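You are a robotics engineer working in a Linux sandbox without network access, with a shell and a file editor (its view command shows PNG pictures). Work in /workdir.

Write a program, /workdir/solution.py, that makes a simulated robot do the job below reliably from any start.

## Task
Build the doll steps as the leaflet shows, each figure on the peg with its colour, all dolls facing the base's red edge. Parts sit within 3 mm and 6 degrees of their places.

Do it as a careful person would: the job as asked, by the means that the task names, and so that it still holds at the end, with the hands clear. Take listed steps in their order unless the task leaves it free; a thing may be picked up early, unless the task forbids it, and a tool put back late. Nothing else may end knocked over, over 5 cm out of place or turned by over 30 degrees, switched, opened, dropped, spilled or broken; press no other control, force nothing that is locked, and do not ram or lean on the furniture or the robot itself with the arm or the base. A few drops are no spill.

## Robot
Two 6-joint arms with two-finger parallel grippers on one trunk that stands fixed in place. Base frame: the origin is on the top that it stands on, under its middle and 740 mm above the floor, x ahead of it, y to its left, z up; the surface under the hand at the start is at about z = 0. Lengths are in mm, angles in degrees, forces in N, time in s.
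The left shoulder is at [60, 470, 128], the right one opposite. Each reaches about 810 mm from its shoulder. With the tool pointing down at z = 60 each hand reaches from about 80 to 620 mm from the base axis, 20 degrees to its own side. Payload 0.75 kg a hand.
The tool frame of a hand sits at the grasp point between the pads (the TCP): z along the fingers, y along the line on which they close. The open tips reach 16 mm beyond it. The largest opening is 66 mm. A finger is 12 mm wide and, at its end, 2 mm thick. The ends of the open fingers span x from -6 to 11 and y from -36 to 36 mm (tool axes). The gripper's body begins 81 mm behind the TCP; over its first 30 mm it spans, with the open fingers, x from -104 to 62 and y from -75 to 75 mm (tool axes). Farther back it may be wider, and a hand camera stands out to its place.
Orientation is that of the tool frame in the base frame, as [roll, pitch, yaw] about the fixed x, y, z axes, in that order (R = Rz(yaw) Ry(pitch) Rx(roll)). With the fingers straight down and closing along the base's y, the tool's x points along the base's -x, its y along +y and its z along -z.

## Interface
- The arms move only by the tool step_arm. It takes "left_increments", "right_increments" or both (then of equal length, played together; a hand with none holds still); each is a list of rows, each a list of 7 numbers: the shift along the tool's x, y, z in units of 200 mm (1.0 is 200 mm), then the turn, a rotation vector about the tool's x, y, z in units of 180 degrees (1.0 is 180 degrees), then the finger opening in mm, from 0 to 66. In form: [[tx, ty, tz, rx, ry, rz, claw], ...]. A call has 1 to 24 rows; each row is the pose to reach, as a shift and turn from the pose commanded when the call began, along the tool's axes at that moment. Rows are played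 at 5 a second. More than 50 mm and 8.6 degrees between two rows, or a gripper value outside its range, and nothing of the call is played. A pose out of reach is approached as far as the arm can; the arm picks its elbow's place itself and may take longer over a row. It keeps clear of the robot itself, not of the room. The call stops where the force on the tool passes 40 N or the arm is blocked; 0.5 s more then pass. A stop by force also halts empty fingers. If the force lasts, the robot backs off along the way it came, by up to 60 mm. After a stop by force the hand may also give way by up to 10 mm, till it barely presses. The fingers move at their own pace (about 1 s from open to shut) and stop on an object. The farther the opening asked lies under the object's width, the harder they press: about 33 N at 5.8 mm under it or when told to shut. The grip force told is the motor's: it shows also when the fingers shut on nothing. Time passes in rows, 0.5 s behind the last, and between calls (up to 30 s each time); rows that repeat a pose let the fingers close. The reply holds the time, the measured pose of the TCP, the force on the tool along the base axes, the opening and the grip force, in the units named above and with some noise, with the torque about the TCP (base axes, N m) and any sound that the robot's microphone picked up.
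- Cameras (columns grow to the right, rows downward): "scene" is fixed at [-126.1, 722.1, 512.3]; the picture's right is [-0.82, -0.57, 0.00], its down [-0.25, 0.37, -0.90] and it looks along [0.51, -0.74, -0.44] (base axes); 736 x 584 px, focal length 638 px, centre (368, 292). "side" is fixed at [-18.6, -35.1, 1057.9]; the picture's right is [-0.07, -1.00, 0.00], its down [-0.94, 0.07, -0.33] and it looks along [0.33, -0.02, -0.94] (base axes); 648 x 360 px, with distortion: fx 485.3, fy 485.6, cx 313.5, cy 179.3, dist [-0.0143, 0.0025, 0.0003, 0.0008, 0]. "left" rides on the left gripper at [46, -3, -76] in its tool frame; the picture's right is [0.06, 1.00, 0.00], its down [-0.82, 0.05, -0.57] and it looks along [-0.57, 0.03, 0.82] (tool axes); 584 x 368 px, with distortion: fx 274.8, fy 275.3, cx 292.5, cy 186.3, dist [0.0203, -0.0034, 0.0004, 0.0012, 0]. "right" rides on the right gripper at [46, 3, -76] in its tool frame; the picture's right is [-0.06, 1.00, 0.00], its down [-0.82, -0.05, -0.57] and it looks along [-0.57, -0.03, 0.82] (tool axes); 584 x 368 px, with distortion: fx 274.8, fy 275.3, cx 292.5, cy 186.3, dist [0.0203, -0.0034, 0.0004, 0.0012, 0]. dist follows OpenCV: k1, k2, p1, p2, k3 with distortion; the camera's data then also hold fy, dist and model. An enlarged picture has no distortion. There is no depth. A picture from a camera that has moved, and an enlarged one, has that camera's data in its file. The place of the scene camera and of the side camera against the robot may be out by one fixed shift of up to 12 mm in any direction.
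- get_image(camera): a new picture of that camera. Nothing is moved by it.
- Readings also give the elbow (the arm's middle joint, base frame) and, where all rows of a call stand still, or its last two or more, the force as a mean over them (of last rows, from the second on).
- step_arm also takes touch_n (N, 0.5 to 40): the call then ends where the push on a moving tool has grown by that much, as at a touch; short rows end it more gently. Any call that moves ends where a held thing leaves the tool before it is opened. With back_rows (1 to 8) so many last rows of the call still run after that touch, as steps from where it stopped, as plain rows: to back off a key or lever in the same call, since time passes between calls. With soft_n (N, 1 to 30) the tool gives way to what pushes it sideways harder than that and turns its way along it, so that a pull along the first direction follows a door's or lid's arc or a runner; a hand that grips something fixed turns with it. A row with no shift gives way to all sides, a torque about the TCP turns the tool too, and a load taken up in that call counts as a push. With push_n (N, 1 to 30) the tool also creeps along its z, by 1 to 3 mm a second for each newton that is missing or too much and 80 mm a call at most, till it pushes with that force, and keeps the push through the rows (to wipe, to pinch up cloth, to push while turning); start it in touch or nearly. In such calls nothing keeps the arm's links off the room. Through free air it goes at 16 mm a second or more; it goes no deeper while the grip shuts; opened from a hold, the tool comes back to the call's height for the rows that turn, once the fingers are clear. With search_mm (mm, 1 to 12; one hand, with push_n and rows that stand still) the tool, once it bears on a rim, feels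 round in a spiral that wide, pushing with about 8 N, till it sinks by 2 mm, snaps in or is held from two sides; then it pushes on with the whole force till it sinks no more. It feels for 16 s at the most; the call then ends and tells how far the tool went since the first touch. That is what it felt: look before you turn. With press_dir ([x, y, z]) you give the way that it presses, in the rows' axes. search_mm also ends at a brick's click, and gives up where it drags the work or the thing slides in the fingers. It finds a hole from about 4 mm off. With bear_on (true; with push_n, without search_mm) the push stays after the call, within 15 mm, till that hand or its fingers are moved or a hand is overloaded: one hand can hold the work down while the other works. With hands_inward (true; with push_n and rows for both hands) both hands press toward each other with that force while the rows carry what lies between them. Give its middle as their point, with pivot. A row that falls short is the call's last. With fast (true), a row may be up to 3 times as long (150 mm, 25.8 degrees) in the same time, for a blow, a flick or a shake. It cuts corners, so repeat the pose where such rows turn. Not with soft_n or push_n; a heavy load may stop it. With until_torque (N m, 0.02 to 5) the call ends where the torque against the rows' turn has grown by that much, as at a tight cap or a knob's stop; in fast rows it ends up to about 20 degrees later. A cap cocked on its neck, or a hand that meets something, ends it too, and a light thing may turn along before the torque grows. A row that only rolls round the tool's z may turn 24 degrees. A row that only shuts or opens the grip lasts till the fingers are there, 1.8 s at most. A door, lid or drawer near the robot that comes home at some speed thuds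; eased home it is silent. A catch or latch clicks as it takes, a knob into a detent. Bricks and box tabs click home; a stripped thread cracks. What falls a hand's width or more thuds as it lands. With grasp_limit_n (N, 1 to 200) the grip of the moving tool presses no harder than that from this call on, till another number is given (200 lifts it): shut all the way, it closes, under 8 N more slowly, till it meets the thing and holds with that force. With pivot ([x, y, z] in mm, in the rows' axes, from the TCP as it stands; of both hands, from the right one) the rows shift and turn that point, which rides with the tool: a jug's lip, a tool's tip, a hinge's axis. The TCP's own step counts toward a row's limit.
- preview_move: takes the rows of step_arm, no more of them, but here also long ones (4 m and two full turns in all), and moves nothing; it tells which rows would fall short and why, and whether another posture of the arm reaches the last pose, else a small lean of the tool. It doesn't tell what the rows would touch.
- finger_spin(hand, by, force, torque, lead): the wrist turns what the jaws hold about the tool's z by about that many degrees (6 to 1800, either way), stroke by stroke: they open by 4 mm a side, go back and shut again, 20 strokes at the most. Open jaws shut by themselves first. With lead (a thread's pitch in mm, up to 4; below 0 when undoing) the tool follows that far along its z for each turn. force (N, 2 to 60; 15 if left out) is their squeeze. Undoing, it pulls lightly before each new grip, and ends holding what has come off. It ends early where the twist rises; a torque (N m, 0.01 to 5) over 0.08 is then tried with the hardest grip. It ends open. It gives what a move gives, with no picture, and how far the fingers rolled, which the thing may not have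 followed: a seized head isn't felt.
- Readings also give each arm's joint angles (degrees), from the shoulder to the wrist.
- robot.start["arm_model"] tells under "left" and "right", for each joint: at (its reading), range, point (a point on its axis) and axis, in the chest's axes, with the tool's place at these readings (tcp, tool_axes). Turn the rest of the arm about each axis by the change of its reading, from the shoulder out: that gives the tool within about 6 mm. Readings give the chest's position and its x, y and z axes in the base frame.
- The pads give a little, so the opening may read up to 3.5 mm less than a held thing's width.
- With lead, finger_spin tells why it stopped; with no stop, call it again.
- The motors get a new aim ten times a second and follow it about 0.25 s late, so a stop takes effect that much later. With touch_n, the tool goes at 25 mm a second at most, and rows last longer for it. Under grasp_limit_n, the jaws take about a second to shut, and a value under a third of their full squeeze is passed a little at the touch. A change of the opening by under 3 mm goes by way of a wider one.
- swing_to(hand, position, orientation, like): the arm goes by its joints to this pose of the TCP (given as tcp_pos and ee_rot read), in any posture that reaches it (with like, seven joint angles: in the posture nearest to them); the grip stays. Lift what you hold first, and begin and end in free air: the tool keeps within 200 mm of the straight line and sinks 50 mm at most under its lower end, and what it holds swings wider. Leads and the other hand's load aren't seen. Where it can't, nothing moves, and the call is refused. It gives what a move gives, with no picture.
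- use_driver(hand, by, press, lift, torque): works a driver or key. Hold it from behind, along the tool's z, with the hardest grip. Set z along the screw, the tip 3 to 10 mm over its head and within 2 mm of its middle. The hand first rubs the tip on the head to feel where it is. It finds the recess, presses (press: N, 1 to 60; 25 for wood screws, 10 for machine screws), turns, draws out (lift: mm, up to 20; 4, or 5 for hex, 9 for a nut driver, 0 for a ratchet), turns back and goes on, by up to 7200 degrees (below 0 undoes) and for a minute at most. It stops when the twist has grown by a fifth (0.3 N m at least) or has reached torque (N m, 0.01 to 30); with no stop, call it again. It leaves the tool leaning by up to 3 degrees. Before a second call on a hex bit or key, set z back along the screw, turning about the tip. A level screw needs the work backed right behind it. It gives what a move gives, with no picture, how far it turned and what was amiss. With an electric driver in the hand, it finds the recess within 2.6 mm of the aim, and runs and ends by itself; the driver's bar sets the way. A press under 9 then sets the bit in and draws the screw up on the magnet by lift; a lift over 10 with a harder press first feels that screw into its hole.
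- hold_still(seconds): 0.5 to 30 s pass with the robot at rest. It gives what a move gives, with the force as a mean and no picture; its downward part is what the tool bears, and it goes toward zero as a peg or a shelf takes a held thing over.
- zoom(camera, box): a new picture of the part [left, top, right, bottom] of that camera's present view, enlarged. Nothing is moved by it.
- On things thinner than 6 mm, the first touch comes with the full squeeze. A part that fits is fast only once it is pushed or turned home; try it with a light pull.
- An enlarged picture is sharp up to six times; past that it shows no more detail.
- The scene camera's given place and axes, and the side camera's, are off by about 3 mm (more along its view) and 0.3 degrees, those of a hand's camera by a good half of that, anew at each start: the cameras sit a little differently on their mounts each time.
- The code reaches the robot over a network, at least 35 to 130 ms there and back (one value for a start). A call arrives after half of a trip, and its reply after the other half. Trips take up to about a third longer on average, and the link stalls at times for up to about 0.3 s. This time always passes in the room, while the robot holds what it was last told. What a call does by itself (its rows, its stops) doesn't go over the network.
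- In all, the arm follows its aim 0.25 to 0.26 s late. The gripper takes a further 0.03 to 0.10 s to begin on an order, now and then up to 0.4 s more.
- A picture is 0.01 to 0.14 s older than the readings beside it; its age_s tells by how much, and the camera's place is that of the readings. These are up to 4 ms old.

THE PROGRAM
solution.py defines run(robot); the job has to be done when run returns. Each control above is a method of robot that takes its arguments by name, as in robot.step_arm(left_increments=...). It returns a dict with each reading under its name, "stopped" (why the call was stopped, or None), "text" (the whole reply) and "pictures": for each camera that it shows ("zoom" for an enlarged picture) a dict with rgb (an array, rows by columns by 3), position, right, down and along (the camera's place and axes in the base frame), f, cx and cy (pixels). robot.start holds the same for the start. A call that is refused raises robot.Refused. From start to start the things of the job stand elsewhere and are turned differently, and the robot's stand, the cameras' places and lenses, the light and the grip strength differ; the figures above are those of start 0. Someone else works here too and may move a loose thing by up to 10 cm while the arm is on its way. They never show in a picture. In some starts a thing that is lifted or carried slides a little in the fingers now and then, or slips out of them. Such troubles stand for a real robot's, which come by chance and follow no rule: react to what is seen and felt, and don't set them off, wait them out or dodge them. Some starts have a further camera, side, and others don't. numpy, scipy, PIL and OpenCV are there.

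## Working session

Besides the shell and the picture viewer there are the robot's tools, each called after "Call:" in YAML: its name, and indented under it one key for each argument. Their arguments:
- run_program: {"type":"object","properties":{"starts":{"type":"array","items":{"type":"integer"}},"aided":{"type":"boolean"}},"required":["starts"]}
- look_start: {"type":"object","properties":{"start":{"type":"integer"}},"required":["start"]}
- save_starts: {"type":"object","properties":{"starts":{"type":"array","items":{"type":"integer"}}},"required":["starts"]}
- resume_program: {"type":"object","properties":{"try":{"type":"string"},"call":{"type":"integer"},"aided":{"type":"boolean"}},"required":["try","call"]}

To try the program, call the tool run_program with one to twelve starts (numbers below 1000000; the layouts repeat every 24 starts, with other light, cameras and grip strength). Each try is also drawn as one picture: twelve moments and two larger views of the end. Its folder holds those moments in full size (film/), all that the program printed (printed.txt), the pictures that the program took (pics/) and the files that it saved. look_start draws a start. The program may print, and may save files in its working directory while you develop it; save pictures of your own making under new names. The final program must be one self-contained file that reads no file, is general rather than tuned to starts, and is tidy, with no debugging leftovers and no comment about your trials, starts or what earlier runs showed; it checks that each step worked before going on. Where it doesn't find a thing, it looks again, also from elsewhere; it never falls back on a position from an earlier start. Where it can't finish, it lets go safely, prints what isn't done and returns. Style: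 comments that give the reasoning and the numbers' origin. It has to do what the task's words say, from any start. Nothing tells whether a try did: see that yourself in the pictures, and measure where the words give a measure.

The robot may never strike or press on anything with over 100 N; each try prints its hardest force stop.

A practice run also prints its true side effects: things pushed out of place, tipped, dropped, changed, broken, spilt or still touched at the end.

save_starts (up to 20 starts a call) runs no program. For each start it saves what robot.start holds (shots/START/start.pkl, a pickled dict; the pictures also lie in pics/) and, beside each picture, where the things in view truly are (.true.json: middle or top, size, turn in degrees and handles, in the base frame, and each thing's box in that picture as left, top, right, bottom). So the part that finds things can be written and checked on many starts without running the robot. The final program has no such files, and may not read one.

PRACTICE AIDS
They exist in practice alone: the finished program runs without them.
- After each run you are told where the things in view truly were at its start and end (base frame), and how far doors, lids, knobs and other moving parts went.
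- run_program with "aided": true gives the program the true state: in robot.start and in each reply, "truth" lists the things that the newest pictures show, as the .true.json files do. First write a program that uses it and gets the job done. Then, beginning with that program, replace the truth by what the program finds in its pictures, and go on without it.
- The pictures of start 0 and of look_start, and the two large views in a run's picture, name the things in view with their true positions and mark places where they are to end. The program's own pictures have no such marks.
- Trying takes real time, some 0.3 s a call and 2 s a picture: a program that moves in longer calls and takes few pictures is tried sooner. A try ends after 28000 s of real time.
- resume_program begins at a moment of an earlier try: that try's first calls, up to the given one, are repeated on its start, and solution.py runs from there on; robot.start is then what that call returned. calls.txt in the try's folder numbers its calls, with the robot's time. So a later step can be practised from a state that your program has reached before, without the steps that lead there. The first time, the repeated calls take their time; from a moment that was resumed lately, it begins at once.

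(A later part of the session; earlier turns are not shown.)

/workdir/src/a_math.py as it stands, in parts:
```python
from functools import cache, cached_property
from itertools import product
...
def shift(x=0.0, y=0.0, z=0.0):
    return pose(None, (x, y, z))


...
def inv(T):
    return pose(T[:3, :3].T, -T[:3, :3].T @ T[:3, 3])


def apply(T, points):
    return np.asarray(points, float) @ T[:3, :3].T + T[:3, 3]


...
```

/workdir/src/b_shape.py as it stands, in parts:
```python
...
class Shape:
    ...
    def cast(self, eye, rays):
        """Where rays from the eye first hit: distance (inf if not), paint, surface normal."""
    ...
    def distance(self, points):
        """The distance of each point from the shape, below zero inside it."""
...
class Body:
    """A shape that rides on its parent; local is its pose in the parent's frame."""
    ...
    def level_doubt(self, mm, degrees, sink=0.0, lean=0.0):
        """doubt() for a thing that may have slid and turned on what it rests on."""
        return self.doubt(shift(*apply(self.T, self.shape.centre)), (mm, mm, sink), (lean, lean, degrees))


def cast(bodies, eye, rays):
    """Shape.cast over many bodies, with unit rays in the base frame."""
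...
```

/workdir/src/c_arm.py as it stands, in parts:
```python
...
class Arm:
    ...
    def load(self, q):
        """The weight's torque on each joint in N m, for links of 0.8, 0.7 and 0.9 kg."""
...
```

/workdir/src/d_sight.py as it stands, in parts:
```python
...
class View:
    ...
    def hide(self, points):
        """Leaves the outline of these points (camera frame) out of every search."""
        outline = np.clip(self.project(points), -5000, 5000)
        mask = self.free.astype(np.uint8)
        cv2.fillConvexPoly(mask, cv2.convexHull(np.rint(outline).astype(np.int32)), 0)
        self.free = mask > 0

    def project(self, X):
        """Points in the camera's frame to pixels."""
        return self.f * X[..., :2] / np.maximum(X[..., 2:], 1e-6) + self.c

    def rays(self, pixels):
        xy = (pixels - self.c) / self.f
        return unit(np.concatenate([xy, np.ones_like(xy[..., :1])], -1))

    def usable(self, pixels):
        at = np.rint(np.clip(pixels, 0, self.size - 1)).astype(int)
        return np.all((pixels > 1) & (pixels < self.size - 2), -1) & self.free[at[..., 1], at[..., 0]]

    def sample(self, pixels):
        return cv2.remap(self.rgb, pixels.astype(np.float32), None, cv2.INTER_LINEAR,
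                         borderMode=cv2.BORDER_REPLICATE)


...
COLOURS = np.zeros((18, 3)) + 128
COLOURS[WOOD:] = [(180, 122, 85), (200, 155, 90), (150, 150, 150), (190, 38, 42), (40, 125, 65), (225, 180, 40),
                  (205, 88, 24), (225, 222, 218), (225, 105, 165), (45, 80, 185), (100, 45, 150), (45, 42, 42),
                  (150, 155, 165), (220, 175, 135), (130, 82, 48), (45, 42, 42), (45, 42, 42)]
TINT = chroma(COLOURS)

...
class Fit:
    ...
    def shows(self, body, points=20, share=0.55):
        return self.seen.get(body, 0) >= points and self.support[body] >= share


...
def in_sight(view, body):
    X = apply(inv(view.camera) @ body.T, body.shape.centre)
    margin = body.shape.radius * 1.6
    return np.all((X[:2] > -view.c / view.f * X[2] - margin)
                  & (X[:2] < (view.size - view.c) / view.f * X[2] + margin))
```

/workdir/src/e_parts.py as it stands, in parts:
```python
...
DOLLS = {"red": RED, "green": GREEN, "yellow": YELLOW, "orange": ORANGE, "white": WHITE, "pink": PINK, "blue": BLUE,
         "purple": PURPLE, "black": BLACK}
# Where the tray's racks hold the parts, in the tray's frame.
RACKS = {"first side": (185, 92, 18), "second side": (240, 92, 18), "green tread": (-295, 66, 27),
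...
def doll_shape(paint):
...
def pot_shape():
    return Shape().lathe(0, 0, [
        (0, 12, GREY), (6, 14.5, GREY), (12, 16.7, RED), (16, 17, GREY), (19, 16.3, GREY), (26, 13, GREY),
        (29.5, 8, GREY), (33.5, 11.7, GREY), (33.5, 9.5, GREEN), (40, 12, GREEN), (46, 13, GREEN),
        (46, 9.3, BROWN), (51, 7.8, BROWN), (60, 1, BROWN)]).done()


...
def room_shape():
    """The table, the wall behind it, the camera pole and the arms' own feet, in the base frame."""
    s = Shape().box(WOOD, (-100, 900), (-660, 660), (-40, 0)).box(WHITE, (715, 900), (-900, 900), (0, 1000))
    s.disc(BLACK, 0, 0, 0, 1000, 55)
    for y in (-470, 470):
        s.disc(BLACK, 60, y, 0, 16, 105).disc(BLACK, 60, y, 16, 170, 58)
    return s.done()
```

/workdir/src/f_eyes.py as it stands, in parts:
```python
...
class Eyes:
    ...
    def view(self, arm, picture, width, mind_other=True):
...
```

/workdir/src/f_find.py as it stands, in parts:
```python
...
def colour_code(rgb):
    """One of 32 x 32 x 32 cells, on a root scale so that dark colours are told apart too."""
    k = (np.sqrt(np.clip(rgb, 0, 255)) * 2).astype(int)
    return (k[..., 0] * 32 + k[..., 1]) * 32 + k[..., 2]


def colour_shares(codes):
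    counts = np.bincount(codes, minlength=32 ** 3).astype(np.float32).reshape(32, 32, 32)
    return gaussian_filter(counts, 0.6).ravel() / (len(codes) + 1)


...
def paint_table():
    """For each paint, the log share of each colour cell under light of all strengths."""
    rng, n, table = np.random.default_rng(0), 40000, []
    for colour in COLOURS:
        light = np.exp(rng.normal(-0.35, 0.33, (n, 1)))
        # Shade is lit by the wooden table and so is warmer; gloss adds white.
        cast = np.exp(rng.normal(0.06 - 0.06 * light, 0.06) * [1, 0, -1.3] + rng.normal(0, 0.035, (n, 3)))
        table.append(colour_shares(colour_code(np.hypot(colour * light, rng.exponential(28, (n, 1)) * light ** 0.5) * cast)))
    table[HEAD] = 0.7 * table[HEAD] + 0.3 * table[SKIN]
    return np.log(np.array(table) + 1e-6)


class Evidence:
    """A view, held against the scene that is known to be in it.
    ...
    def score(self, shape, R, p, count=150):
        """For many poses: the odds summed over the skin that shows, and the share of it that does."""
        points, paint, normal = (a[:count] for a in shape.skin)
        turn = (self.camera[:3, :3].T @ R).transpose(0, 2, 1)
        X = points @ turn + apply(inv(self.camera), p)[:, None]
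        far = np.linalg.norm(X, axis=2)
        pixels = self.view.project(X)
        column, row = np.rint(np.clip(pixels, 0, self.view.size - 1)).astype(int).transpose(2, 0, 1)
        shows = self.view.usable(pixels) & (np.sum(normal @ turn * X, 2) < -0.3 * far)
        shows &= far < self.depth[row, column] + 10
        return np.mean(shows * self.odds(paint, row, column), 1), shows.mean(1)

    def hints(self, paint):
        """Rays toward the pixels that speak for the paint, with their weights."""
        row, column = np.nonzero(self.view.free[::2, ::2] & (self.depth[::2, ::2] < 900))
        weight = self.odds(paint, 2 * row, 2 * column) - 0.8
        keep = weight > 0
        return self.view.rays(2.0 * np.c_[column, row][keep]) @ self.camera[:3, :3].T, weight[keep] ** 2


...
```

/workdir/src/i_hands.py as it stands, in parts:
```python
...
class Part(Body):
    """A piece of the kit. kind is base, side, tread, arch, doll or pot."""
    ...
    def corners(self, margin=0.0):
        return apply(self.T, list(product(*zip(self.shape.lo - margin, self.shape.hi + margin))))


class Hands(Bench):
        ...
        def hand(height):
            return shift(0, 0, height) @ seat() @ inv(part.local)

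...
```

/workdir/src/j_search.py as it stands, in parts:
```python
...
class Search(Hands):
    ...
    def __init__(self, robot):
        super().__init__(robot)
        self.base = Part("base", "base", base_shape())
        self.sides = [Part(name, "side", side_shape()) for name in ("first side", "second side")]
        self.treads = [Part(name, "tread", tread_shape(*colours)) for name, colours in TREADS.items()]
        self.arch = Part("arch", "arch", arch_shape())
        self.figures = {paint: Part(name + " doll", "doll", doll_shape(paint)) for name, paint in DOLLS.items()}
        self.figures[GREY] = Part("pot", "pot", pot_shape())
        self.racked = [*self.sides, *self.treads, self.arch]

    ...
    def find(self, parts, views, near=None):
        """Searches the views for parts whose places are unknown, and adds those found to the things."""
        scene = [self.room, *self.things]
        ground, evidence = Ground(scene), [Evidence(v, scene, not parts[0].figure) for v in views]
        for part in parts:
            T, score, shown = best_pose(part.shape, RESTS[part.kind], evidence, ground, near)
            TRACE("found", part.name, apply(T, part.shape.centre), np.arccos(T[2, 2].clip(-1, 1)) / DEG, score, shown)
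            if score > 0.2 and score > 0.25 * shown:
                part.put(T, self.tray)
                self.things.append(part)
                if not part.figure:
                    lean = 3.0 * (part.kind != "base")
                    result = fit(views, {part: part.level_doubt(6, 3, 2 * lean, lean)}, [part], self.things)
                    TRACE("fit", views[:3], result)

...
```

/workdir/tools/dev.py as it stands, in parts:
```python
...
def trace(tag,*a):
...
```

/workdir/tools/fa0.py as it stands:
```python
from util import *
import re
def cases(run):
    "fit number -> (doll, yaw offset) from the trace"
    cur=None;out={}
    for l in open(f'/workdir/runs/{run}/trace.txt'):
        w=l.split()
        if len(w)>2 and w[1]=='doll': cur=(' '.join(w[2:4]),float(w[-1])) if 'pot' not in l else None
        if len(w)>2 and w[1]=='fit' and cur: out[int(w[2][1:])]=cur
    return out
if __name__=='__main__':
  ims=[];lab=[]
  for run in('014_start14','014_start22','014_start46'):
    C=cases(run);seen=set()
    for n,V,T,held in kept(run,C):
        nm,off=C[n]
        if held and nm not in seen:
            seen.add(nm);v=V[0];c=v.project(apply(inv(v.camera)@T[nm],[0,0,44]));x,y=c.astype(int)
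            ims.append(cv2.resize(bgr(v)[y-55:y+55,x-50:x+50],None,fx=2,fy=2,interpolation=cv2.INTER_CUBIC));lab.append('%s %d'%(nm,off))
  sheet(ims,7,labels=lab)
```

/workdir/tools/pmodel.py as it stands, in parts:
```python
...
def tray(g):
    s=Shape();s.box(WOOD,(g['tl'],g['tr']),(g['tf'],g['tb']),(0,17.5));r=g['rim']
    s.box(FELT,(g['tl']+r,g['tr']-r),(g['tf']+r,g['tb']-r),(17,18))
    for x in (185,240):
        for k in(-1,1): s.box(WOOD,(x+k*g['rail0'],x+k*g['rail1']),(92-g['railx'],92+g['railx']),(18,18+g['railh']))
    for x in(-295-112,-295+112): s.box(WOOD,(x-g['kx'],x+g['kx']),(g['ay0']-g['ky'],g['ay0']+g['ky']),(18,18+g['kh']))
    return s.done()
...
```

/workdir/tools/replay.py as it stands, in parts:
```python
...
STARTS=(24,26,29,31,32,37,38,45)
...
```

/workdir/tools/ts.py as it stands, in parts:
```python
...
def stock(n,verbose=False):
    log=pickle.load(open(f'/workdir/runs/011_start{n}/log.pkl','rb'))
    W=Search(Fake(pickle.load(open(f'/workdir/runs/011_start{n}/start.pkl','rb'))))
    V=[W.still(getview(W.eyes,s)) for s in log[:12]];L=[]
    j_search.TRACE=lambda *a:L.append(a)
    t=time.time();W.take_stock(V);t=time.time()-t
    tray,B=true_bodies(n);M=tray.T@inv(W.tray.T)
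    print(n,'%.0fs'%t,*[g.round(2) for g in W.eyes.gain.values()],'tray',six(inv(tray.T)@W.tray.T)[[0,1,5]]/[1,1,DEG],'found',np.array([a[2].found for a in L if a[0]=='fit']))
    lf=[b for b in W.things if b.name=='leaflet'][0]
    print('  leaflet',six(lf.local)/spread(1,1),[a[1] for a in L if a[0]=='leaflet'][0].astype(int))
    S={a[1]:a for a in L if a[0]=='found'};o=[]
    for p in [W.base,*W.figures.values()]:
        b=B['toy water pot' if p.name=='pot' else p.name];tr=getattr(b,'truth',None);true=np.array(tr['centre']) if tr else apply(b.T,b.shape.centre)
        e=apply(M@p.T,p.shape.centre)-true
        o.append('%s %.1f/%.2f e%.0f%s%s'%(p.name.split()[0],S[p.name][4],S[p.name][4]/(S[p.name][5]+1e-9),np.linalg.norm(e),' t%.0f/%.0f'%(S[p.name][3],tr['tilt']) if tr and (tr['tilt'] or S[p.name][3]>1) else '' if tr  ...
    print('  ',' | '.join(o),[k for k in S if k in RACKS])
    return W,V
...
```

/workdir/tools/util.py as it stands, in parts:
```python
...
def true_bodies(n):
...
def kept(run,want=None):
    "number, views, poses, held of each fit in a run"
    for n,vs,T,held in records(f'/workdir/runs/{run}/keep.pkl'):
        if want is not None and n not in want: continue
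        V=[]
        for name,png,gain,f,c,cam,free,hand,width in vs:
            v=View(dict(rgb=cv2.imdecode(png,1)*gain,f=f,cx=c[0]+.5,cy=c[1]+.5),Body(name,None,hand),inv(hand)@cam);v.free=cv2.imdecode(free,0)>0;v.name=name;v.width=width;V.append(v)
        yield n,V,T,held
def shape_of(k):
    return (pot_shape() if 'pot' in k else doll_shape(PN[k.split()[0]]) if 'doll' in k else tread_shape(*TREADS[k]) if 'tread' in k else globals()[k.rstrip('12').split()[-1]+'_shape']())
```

View /workdir/view/a.png

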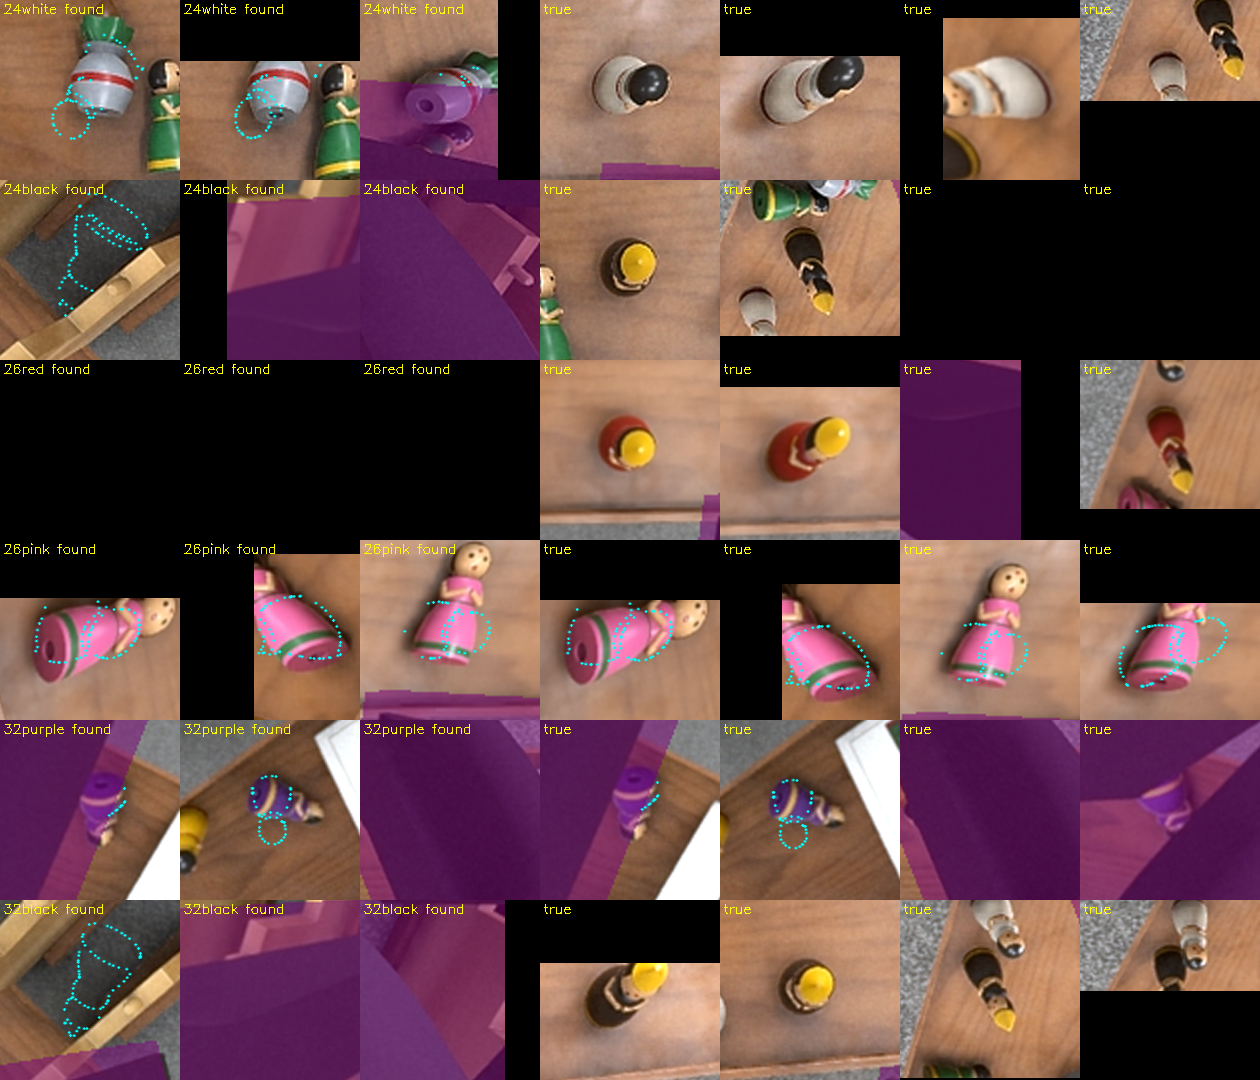

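```bash
cd /workdir/tools; cat > ts3.py <<'E'
"cache calibrated surveys; gather paint samples of upright figures"
from ts import *
for n in map(int,sys.argv[1:]):
    W,V=stock(n);tray,B=true_bodies(n);M=W.tray.T@inv(tray.T);S={};things=[b for b in W.things if not getattr(b,'figure',0)];truth={}
    for p in W.figures.values():
        b=B['toy water pot' if p.name=='pot' else p.name];truth[p.name]=(apply(M,b.truth['centre']),b.truth['tilt'])
        if b.truth['tilt']: continue
        p.put(M@b.T,W.tray)
        for v in V:
            if not in_sight(v,p): continue
            keep=p.local;r=fit([v],{p:p.level_doubt(2,0)},[p],things+[p]);c=v.camera
            if r.shows(p,12,.4):
                u=v.project(apply(inv(c),p.corners()));g=np.stack(np.meshgrid(np.arange(u[:,0].min(),u[:,0].max(),1.),np.arange(u[:,1].min(),u[:,1].max(),1.)),-1);rays=v.rays(g.reshape(-1,2))@c[:3,:3].T
                t,l,_=cast([p],c[:3,3],rays);ok=(t<cast(things,c[:3,3],rays)[0])&v.usable(g.reshape(-1,2));l=(l*ok).reshape(g.shape[:2]).astype('uint8');rgb=v.sample(g)
                for k in np.unique(l)[1:]:
                    m=cv2.erode((l==k).astype('uint8'),np.ones((3,3)))>0;x=rgb[m]
                    if len(x): S.setdefault(k,[]).append(x[np.random.permutation(len(x))[:150]])
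            p.local=keep
    W.things=things
    for a in W.arms: a.robot=None
    W.eyes.robot=None
    for v in V: v.rgb=v.rgb.astype('float16')
    pickle.dump((W,V,truth,S),open(f'/tmp/sv{n}.pkl','wb'))
E
export OMP_NUM_THREADS=1; (python3 ts3.py 24 26 29 31 > /tmp/a.txt 2>&1 &  python3 ts3.py 32 37 38 45 > /tmp/b.txt 2>&1; wait); grep -A5 Trace /tmp/a.txt /tmp/b.txt
cat > ts4.py <<'E'
from ts import *
S={}
for n in STARTS:
    for k,x in pickle.load(open(f'/tmp/sv{n}.pkl','rb'))[3].items(): S.setdefault(k,[]).extend(x)
S={k:np.vstack(x) for k,x in S.items()};pickle.dump(S,open('/tmp/paints.pkl','wb'))
for k in sorted(S):
    x=S[k];o=np.argsort(x.sum(1));print(k,len(x),COLOURS[k],*[np.median(x[o[int(a*len(x)):int((a+.1)*len(x))]],0).astype(int) for a in(.03,.25,.5,.75,.9)],'ll %.2f'%paint_table()[k,colour_code(x)].mean())
E
python3 ts4.py
```

```text
4 3757 [190.  38.  42.] [90 23 12] [108  28  18] [126  32  24] [145  39  31] [164  80  61] ll -8.10
5 3472 [ 40. 125.  65.] [28 45 20] [32 59 32] [43 71 38] [46 93 55] [ 92 108  71] ll -7.77
6 7798 [225. 180.  40.] [120  84  11] [164 120  22] [201 154  28] [228 181  43] [248 206  76] ll -7.96
7 4092 [205.  88.  24.] [107  45  11] [135  58  18] [156  69  23] [191  89  30] [206 115  73] ll -6.22
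8 3936 [225. 222. 218.] [109  96  85] [141 128 117] [163 153 141] [189 181 172] [222 214 206] ll -5.52
9 3796 [225. 105. 165.] [121  51  69] [142  61  87] [166  74 105] [205  94 137] [245 131 181] ll -5.82
10 3210 [ 45.  80. 185.] [27 35 72] [32 43 90] [ 37  50 106] [ 42  61 128] [ 84  81 143] ll -6.18
11 3451 [100.  45. 150.] [51 27 59] [63 34 77] [71 39 91] [ 87  49 118] [117  72 151] ll -6.17
12 3074 [45. 42. 42.] [32 23 16] [35 29 25] [43 35 32] [54 47 44] [99 81 66] ll -6.50
13 1037 [150. 155. 165.] [84 84 89] [124 129 136] [147 155 166] [179 189 204] [200 210 228] ll -5.64
15 717 [130.  82.  48.] [80 51 30] [104  66  37] [119  76  45] [139  91  57] [161 121 101] ll -5.27
16 22235 [45. 42. 42.] [37 29 24] [48 42 39] [65 61 57] [137 115  96] [203 167 136] ll -6.40
```

```bash
cd /workdir/tools; cat > ts5.py <<'E'
from util import *
from scipy.optimize import minimize
S=pickle.load(open('/tmp/paints.pkl','rb'));K=[4,5,6,7,8,9,10,11,12,13];C={k:colour_code(S[k]) for k in K}
rng=np.random.default_rng(0);n=20000;N=rng.normal(size=(n,7));E=rng.exponential(size=(n,2))
def tab(c,p):
    a=np.exp(p[0]+p[1]*N[:,:1]);b=p[2]*E[:,:1];g=np.exp(p[3]+p[4]*N[:,1:2])
    x=(c*np.exp(p[5]*N[:,2:5]))
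    light=a+b*np.array([1,p[6],p[7]])
    return np.log(colour_shares(colour_code(np.hypot(x,g)*light*np.exp(p[8]*N[:,5:6]*[1,0,-1])))+1e-6)
def ll(p,cols): return [tab(cols[k],p)[C[k]].mean() for k in K]
cols=COLOURS.copy();p=np.array([-.6,.35,.15,3,.8,.04,.6,.35,.03])
for it in range(2):
    p=minimize(lambda p:-np.mean(ll(p,cols)),p,method='Powell',options=dict(maxfev=250,xtol=.02,ftol=.003)).x;print(p,np.array(ll(p,cols)))
    for k in K: cols[k]=np.exp(minimize(lambda c:-tab(np.exp(c),p)[C[k]].mean(),np.log(cols[k]),method='Nelder-Mead',options=dict(maxfev=60,initial_simplex=np.log(cols[k])+.12*np.vstack([[0,0,0],np.eye(3)]))).x)
print(np.array(ll(p,cols)));print(cols[K].round())
E
time OMP_NUM_THREADS=1 python3 ts5.py
```

```text
[-0.48  0.33  0.06  3.49  0.73 -0.    0.36 -1.09 -0.02] [-6.68 -7.1  -7.02 -6.07 -5.37 -5.65 -6.04 -5.69 -5.48 -6.14]
[-0.47 -0.27  0.05  3.44  0.76  0.    0.26 -1.07 -0.  ] [-5.92 -6.31 -6.46 -5.86 -5.1  -5.38 -5.53 -5.4  -5.18 -5.07]
[-5.9  -6.29 -6.45 -5.84 -5.09 -5.37 -5.52 -5.39 -5.15 -5.04]
[[172.  41.  27.]
 [ 42.  96.  54.]
 [262. 205.  18.]
 [212.  95.  19.]
 [225. 216. 215.]
 [240. 107. 167.]
 [ 43.  67. 164.]
 [100.  52. 148.]
 [ 54.  43.  39.]
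 [199. 216. 244.]]
real	0m16.304s
user	0m12.503s
sys	0m3.767s
```

```bash
cd /workdir; python3 - <<'E'
p='/workdir/src/d_sight.py';s=open(p).read()
a=s.index("COLOURS[WOOD:] = ");b=s.index("TINT = chroma")
s=s[:a]+"""COLOURS[WOOD:] = [(180, 122, 85), (200, 155, 90), (150, 150, 150), (180, 40, 33), (42, 108, 58), (245, 192, 28),
                  (210, 92, 20), (225, 218, 215), (236, 106, 166), (43, 72, 172), (100, 50, 148), (50, 43, 41),
                  (188, 202, 226), (230, 180, 140), (150, 95, 55), (50, 43, 41), (50, 43, 41)]
"""+s[b:]
open(p,'w').write(s)
p='/workdir/src/f_find.py';s=open(p).read()
a=s.index("        light = np.exp(rng.normal(-0.35");b=s.index("    table[HEAD] =")
s=s[:a]+"""        light = np.exp(rng.normal(-0.45, 0.32, (n, 1)) + rng.normal(0, 0.025, (n, 3)))
        # The wooden table throws warm light on things, and gloss adds white.
        light *= np.exp(rng.exponential(0.08, (n, 1)) * [1, 0.1, -1.2])
        table.append(colour_shares(colour_code(np.hypot(colour, rng.lognormal(3.3, 0.8, (n, 1))) * light)))
"""+s[b:]
s=s.replace("0.7 * table[HEAD] + 0.3 * table[SKIN]","0.6 * table[HEAD] + 0.4 * table[SKIN]")
s=s.replace("""        shows = self.view.usable(pixels) & (np.sum(normal @ turn * X, 2) < -0.3 * far)
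        shows &= far < self.depth[row, column] + 10
""","""        shows = self.view.usable(pixels) & (far < self.depth[row, column] + 10)
        # A point counts by the area that it takes up in the picture, and not at all near the outline.
        shows = shows * np.maximum(-1.7 * np.sum(normal @ turn * X, 2) / far - 0.3, 0)
""")
s=s.replace('''    def hints(self, paint):''','''    def explain(self, body):
        """Takes a found part's pixels out of the evidence for others."""
        points = apply(inv(self.camera) @ body.T, body.shape.points)
        if points[:, 2].min() > 10:
            self.view = copy(self.view)
            self.view.hide(points)

    def hints(self, paint):''')
open(p,'w').write(s)
p='/workdir/src/a_math.py';s=open(p).read()
s=s.replace("from functools","from copy import copy\nfrom functools",1)
open(p,'w').write(s)
p='/workdir/src/j_search.py';s=open(p).read()
s=s.replace("""                self.things.append(part)
                if not part.figure:""","""                self.things.append(part)
                for e in evidence:
                    e.explain(part)
                if not part.figure:""")
open(p,'w').write(s)
p='/workdir/src/e_parts.py';s=open(p).read()
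a=s.index("DOLLS = ");b=s.index("# Where the tray's racks")
s=s[:a]+'''DOLLS = {"blue": BLUE, "purple": PURPLE, "pink": PINK, "orange": ORANGE, "yellow": YELLOW, "green": GREEN,
         "red": RED, "black": BLACK, "white": WHITE}
'''+s[b:]
open(p,'w').write(s)
p='/workdir/src/j_search.py';s=open(p).read()
s=s.replace("""        self.figures = {paint: Part(name + " doll", "doll", doll_shape(paint)) for name, paint in DOLLS.items()}
        self.figures[GREY] = Part("pot", "pot", pot_shape())
""","""        # In the order of searching: the colours that nothing else has come first.
        self.figures = {paint: Part("pot", "pot", pot_shape()) if paint == GREY else
                        Part(name + " doll", "doll", doll_shape(paint)) for name, paint in FIGURES.items()}
""")
open(p,'w').write(s)
p='/workdir/src/e_parts.py';s=open(p).read()
a=s.index("DOLLS = ");b=s.index("# Where the tray's racks")
s=s[:a]+'''FIGURES = {"blue": BLUE, "purple": PURPLE, "pink": PINK, "orange": ORANGE, "yellow": YELLOW, "grey": GREY,
           "green": GREEN, "white": WHITE, "red": RED, "black": BLACK}
'''+s[b:]
open(p,'w').write(s)
E
cat > tools/ts6.py <<'E'
from ts import *
for n in map(int,sys.argv[1:]):
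    W,V,truth,_=pickle.load(open(f'/tmp/sv{n}.pkl','rb'))
    for v in V: v.rgb=v.rgb.astype('float32')
    W.figures={k:W.figures[k] for k in FIGURES.values()};L=[];j_search.TRACE=lambda *a:L.append(a);t=time.time()
    for k,p in W.figures.items(): p.shape=shape_of(p.name)
    W.find(list(W.figures.values()),V);S={a[1]:a for a in L if a[0]=='found'};o=[]
    for p in W.figures.values():
        a=S[p.name];e=np.linalg.norm(a[2]-truth[p.name][0]);tl=truth[p.name][1]
        o.append('%s %.1f/%.1f e%.0f%s%s'%(p.name[:3],a[4],a[4]/(a[5]+1e-9),e,' t%.0f/%.0f'%(a[3],tl) if tl or a[3]>1 else '',' <<<<<' if e>10 else ''))
    print(n,'%.0fs'%(time.time()-t),' | '.join(o))
E
cat > tools/p2.sh <<'E'
#!/bin/bash
# run a script on the recorded starts, two at a time
cd /workdir/tools; export OMP_NUM_THREADS=1; (python3 $1 24 26 29 31 > /tmp/a.txt 2>&1 &  python3 $1 32 37 38 45 > /tmp/b.txt 2>&1; wait); cat /tmp/a.txt /tmp/b.txt
E
chmod +x tools/p2.sh; tools/p2.sh ts6.py
```

```text
24 9s blu 3.0/2.1 e3 | pur 1.4/1.9 e1 | pin 2.4/1.9 e2 | ora 2.9/1.8 e2 | yel 3.1/1.8 e2 | pot 2.1/2.3 e5 t101/104 | gre 2.4/1.7 e4 t93/98 | whi 2.1/1.7 e5 | red 1.8/1.8 e3 | bla 1.1/1.3 e3
26 9s blu 2.4/2.2 e1 | pur 2.1/1.6 e2 | pin 1.5/1.5 e4 t93/98 | ora 1.8/1.5 e3 | yel 1.5/1.7 e2 | pot 1.7/1.1 e2 | gre 3.0/1.9 e1 | whi 2.1/1.5 e1 | red 1.2/1.1 e3 | bla 3.1/2.1 e1
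29 9s blu 2.2/2.1 e2 | pur 2.9/2.1 e2 | pin 1.4/1.5 e3 | ora 2.4/1.6 e5 | yel 1.7/1.6 e3 | pot 1.0/0.7 e3 | gre 2.5/1.8 e3 | whi 2.1/1.5 e3 | red 2.8/1.9 e1 | bla 1.9/1.4 e1
31 10s blu 1.3/1.4 e3 | pur 3.6/1.9 e1 | pin 2.8/2.2 e3 | ora 2.2/1.8 e2 | yel 3.1/2.3 e2 | pot 1.0/1.2 e1 | gre 1.4/1.8 e4 | whi 1.1/1.4 e3 | red 1.9/1.8 e10 t80/98 <<<<< | bla 2.1/1.7 e1
32 10s blu 2.6/1.9 e7 t84/98 | pur 1.8/1.3 e27 t0/98 <<<<< | pin 2.8/2.1 e2 | ora 2.9/2.2 e2 | yel 1.6/2.0 e1 | pot 1.2/0.9 e4 | gre 1.7/1.5 e4 t94/98 | whi 2.2/1.6 e4 | red 3.0/1.8 e2 | bla 1.1/1.1 e4
37 10s blu 1.8/1.9 e2 t92/98 | pur 0.8/1.1 e2 | pin 2.9/1.9 e2 | ora 2.4/2.0 e1 | yel 1.6/1.2 e1 | pot 0.6/0.6 e4 | gre 2.1/1.6 e2 | whi 2.8/1.8 e4 | red 1.2/1.1 e3 | bla 1.1/1.0 e3
38 10s blu 2.0/2.1 e2 | pur 2.2/2.1 e3 | pin 3.2/2.5 e1 | ora 2.6/2.0 e4 | yel 1.6/1.1 e2 t66/66 | pot 1.3/1.0 e3 | gre 2.0/1.5 e1 | whi 1.9/1.5 e4 | red 1.5/1.5 e1 | bla 2.4/1.6 e3
45 9s blu 3.3/2.0 e1 | pur 2.7/1.9 e1 | pin 1.7/1.6 e2 | ora 1.1/0.7 e22 t100/98 <<<<< | yel 2.5/1.6 e1 | pot 1.1/0.9 e4 | gre 2.1/2.2 e3 | whi 2.8/2.0 e4 t74/75 | red 1.8/1.7 e2 | bla 2.6/2.0 e1
```

```bash
cd /workdir/tools; cat > cf.py <<'E'
from fa0 import *
from collections import defaultdict
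R=defaultdict(list);rng=np.random.default_rng(1);SH={}
for run in('014_start14','014_start46'):
    cur=None;want={};lines=[l.split() for l in open(f'/workdir/runs/{run}/trace.txt')]
    fits=[]
    for w in lines:
        if len(w)>2 and w[1]=='fit': fits.append(int(w[2][1:]))
        if len(w)>2 and w[1]=='at': want[fits[-1]]='at';want[fits[-2]]='pre'
    for n,V,T,held in kept(run,want):
        B={k:Body(k,SH.setdefault(k,SH.get(k) or shape_of(k)),T[k]) for k in T};v=V[0];room=Body('room',room_shape(),np.eye(4))
        tcp=v.hand.T@shift(0,0,55*(want[n]=='pre'));parts=[b for k,b in B.items() if k not in('tray','leaflet')]
        p=min(parts,key=lambda b:b.shape.distance(apply(inv(b.T),tcp[:3,3])[None])[0]+(5 if 'tread' in b.name and tcp[2,3]>60 else 0));fig='doll' in p.name
        ev=Evidence(v,[room]+[b for b in B.values() if b is not p],True);keep=p.local
        for moved in(0,1,1):
            a=rng.uniform(0,6.3);p.local=shift(45*moved*np.cos(a),45*moved*np.sin(a),0)@keep
            r=fit([v],{p:p.level_doubt(2,0 if fig else .7)},[p],list(B.values()));s,sh=ev.score(p.shape,p.T[None,:3,:3],p.T[None,:3,3])
            R[p.name.split()[-1].rstrip('12'),want[n],moved].append('%s%.2f/%.1f'%(p.name[:2] if fig else '',r.support[p],s[0]/(sh[0]+1e-9)))
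for k in sorted(R): print(k,' '.join(R[k][:14]))
E
OMP_NUM_THREADS=1 python3 cf.py
```

```text
('arch', 'at', 0) 1.00/0.7 0.92/1.1
('arch', 'at', 1) 0.01/-2.0 0.06/-1.9 0.04/-2.0 0.01/-2.0
('arch', 'pre', 0) 0.96/1.7 0.92/1.6
('arch', 'pre', 1) 0.02/-2.0 0.02/-2.0 0.02/-1.9 0.00/-2.0
('base', 'at', 0) 0.97/2.3 0.95/2.1
('base', 'at', 1) 0.00/2.3 0.19/2.8 0.01/0.5 0.00/1.6
('base', 'pre', 0) 0.90/2.7 0.92/2.5
('base', 'pre', 1) 0.12/2.0 0.00/2.5 0.00/1.4 0.05/0.8
('doll', 'at', 0) bl0.86/2.7 re0.82/1.7 gr0.62/1.8 wh0.71/2.1 pi0.52/2.8 bl0.62/1.7 re0.82/2.3 or0.66/2.4 pu0.56/2.7 wh0.90/0.8 bl0.67/2.4 ye0.81/2.6
('doll', 'at', 1) bl0.03/-2.0 bl0.00/-2.0 re0.03/-1.7 re0.00/-1.9 gr0.03/-2.0 gr0.05/-2.0 wh0.07/-0.9 wh0.02/-1.4 pi0.00/-1.1 pi0.03/-1.8 bl0.00/-1.8 bl0.00/-1.0 re0.01/-2.0 re0.00/-2.0
('doll', 'pre', 0) bl0.94/2.6 re0.85/2.0 gr0.68/1.6 wh0.71/1.6 pi0.53/2.8 bl0.70/1.7 re0.85/2.3 or0.61/2.3 pu0.77/2.6 wh0.81/1.1 bl0.70/2.2 ye0.60/2.3
('doll', 'pre', 1) bl0.17/-2.0 bl0.00/-2.0 re0.00/-1.9 re0.03/-1.9 gr0.00/-1.6 gr0.02/-2.0 wh0.15/-1.3 wh0.16/1.1 pi0.00/-2.0 pi0.00/-1.9 bl0.27/-1.3 bl0.00/-1.1 re0.09/-2.0 re0.00/-1.9
('side', 'at', 0) 0.85/1.6 0.82/1.6 0.88/0.3 0.80/0.2
('side', 'at', 1) 0.47/-0.4 0.38/-2.0 0.09/-2.0 0.22/-1.6 0.10/-2.0 0.00/-2.0 0.02/-1.4 0.29/-1.7
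('side', 'pre', 0) 0.77/1.3 0.82/0.9 0.82/0.8 0.87/1.0
('side', 'pre', 1) 0.00/-2.0 0.17/-1.7 0.00/-2.0 0.25/-1.9 0.03/-2.0 0.12/-1.0 0.09/-1.8 0.02/-1.6
('tread', 'at', 0) 0.97/2.4 0.93/2.2 0.96/2.0 0.96/2.6 0.95/2.3 0.97/2.0
('tread', 'at', 1) 0.02/-1.5 0.02/-0.9 0.00/-1.0 0.01/-1.5 0.09/-0.2 0.02/-0.5 0.00/-1.2 0.05/-1.1 0.00/-1.3 0.01/-0.7 0.16/-0.5 0.16/0.6
('tread', 'pre', 0) 0.97/2.0 0.98/2.1 0.96/1.7 0.98/2.1 0.96/2.2 0.96/1.9
('tread', 'pre', 1) 0.19/-0.3 0.48/0.3 0.17/-0.3 0.04/-1.1 0.02/-1.4 0.07/-0.6 0.00/-1.4 0.04/-1.0 0.00/-0.9 0.00/-1.3 0.16/-0.6 0.16/-0.7
```

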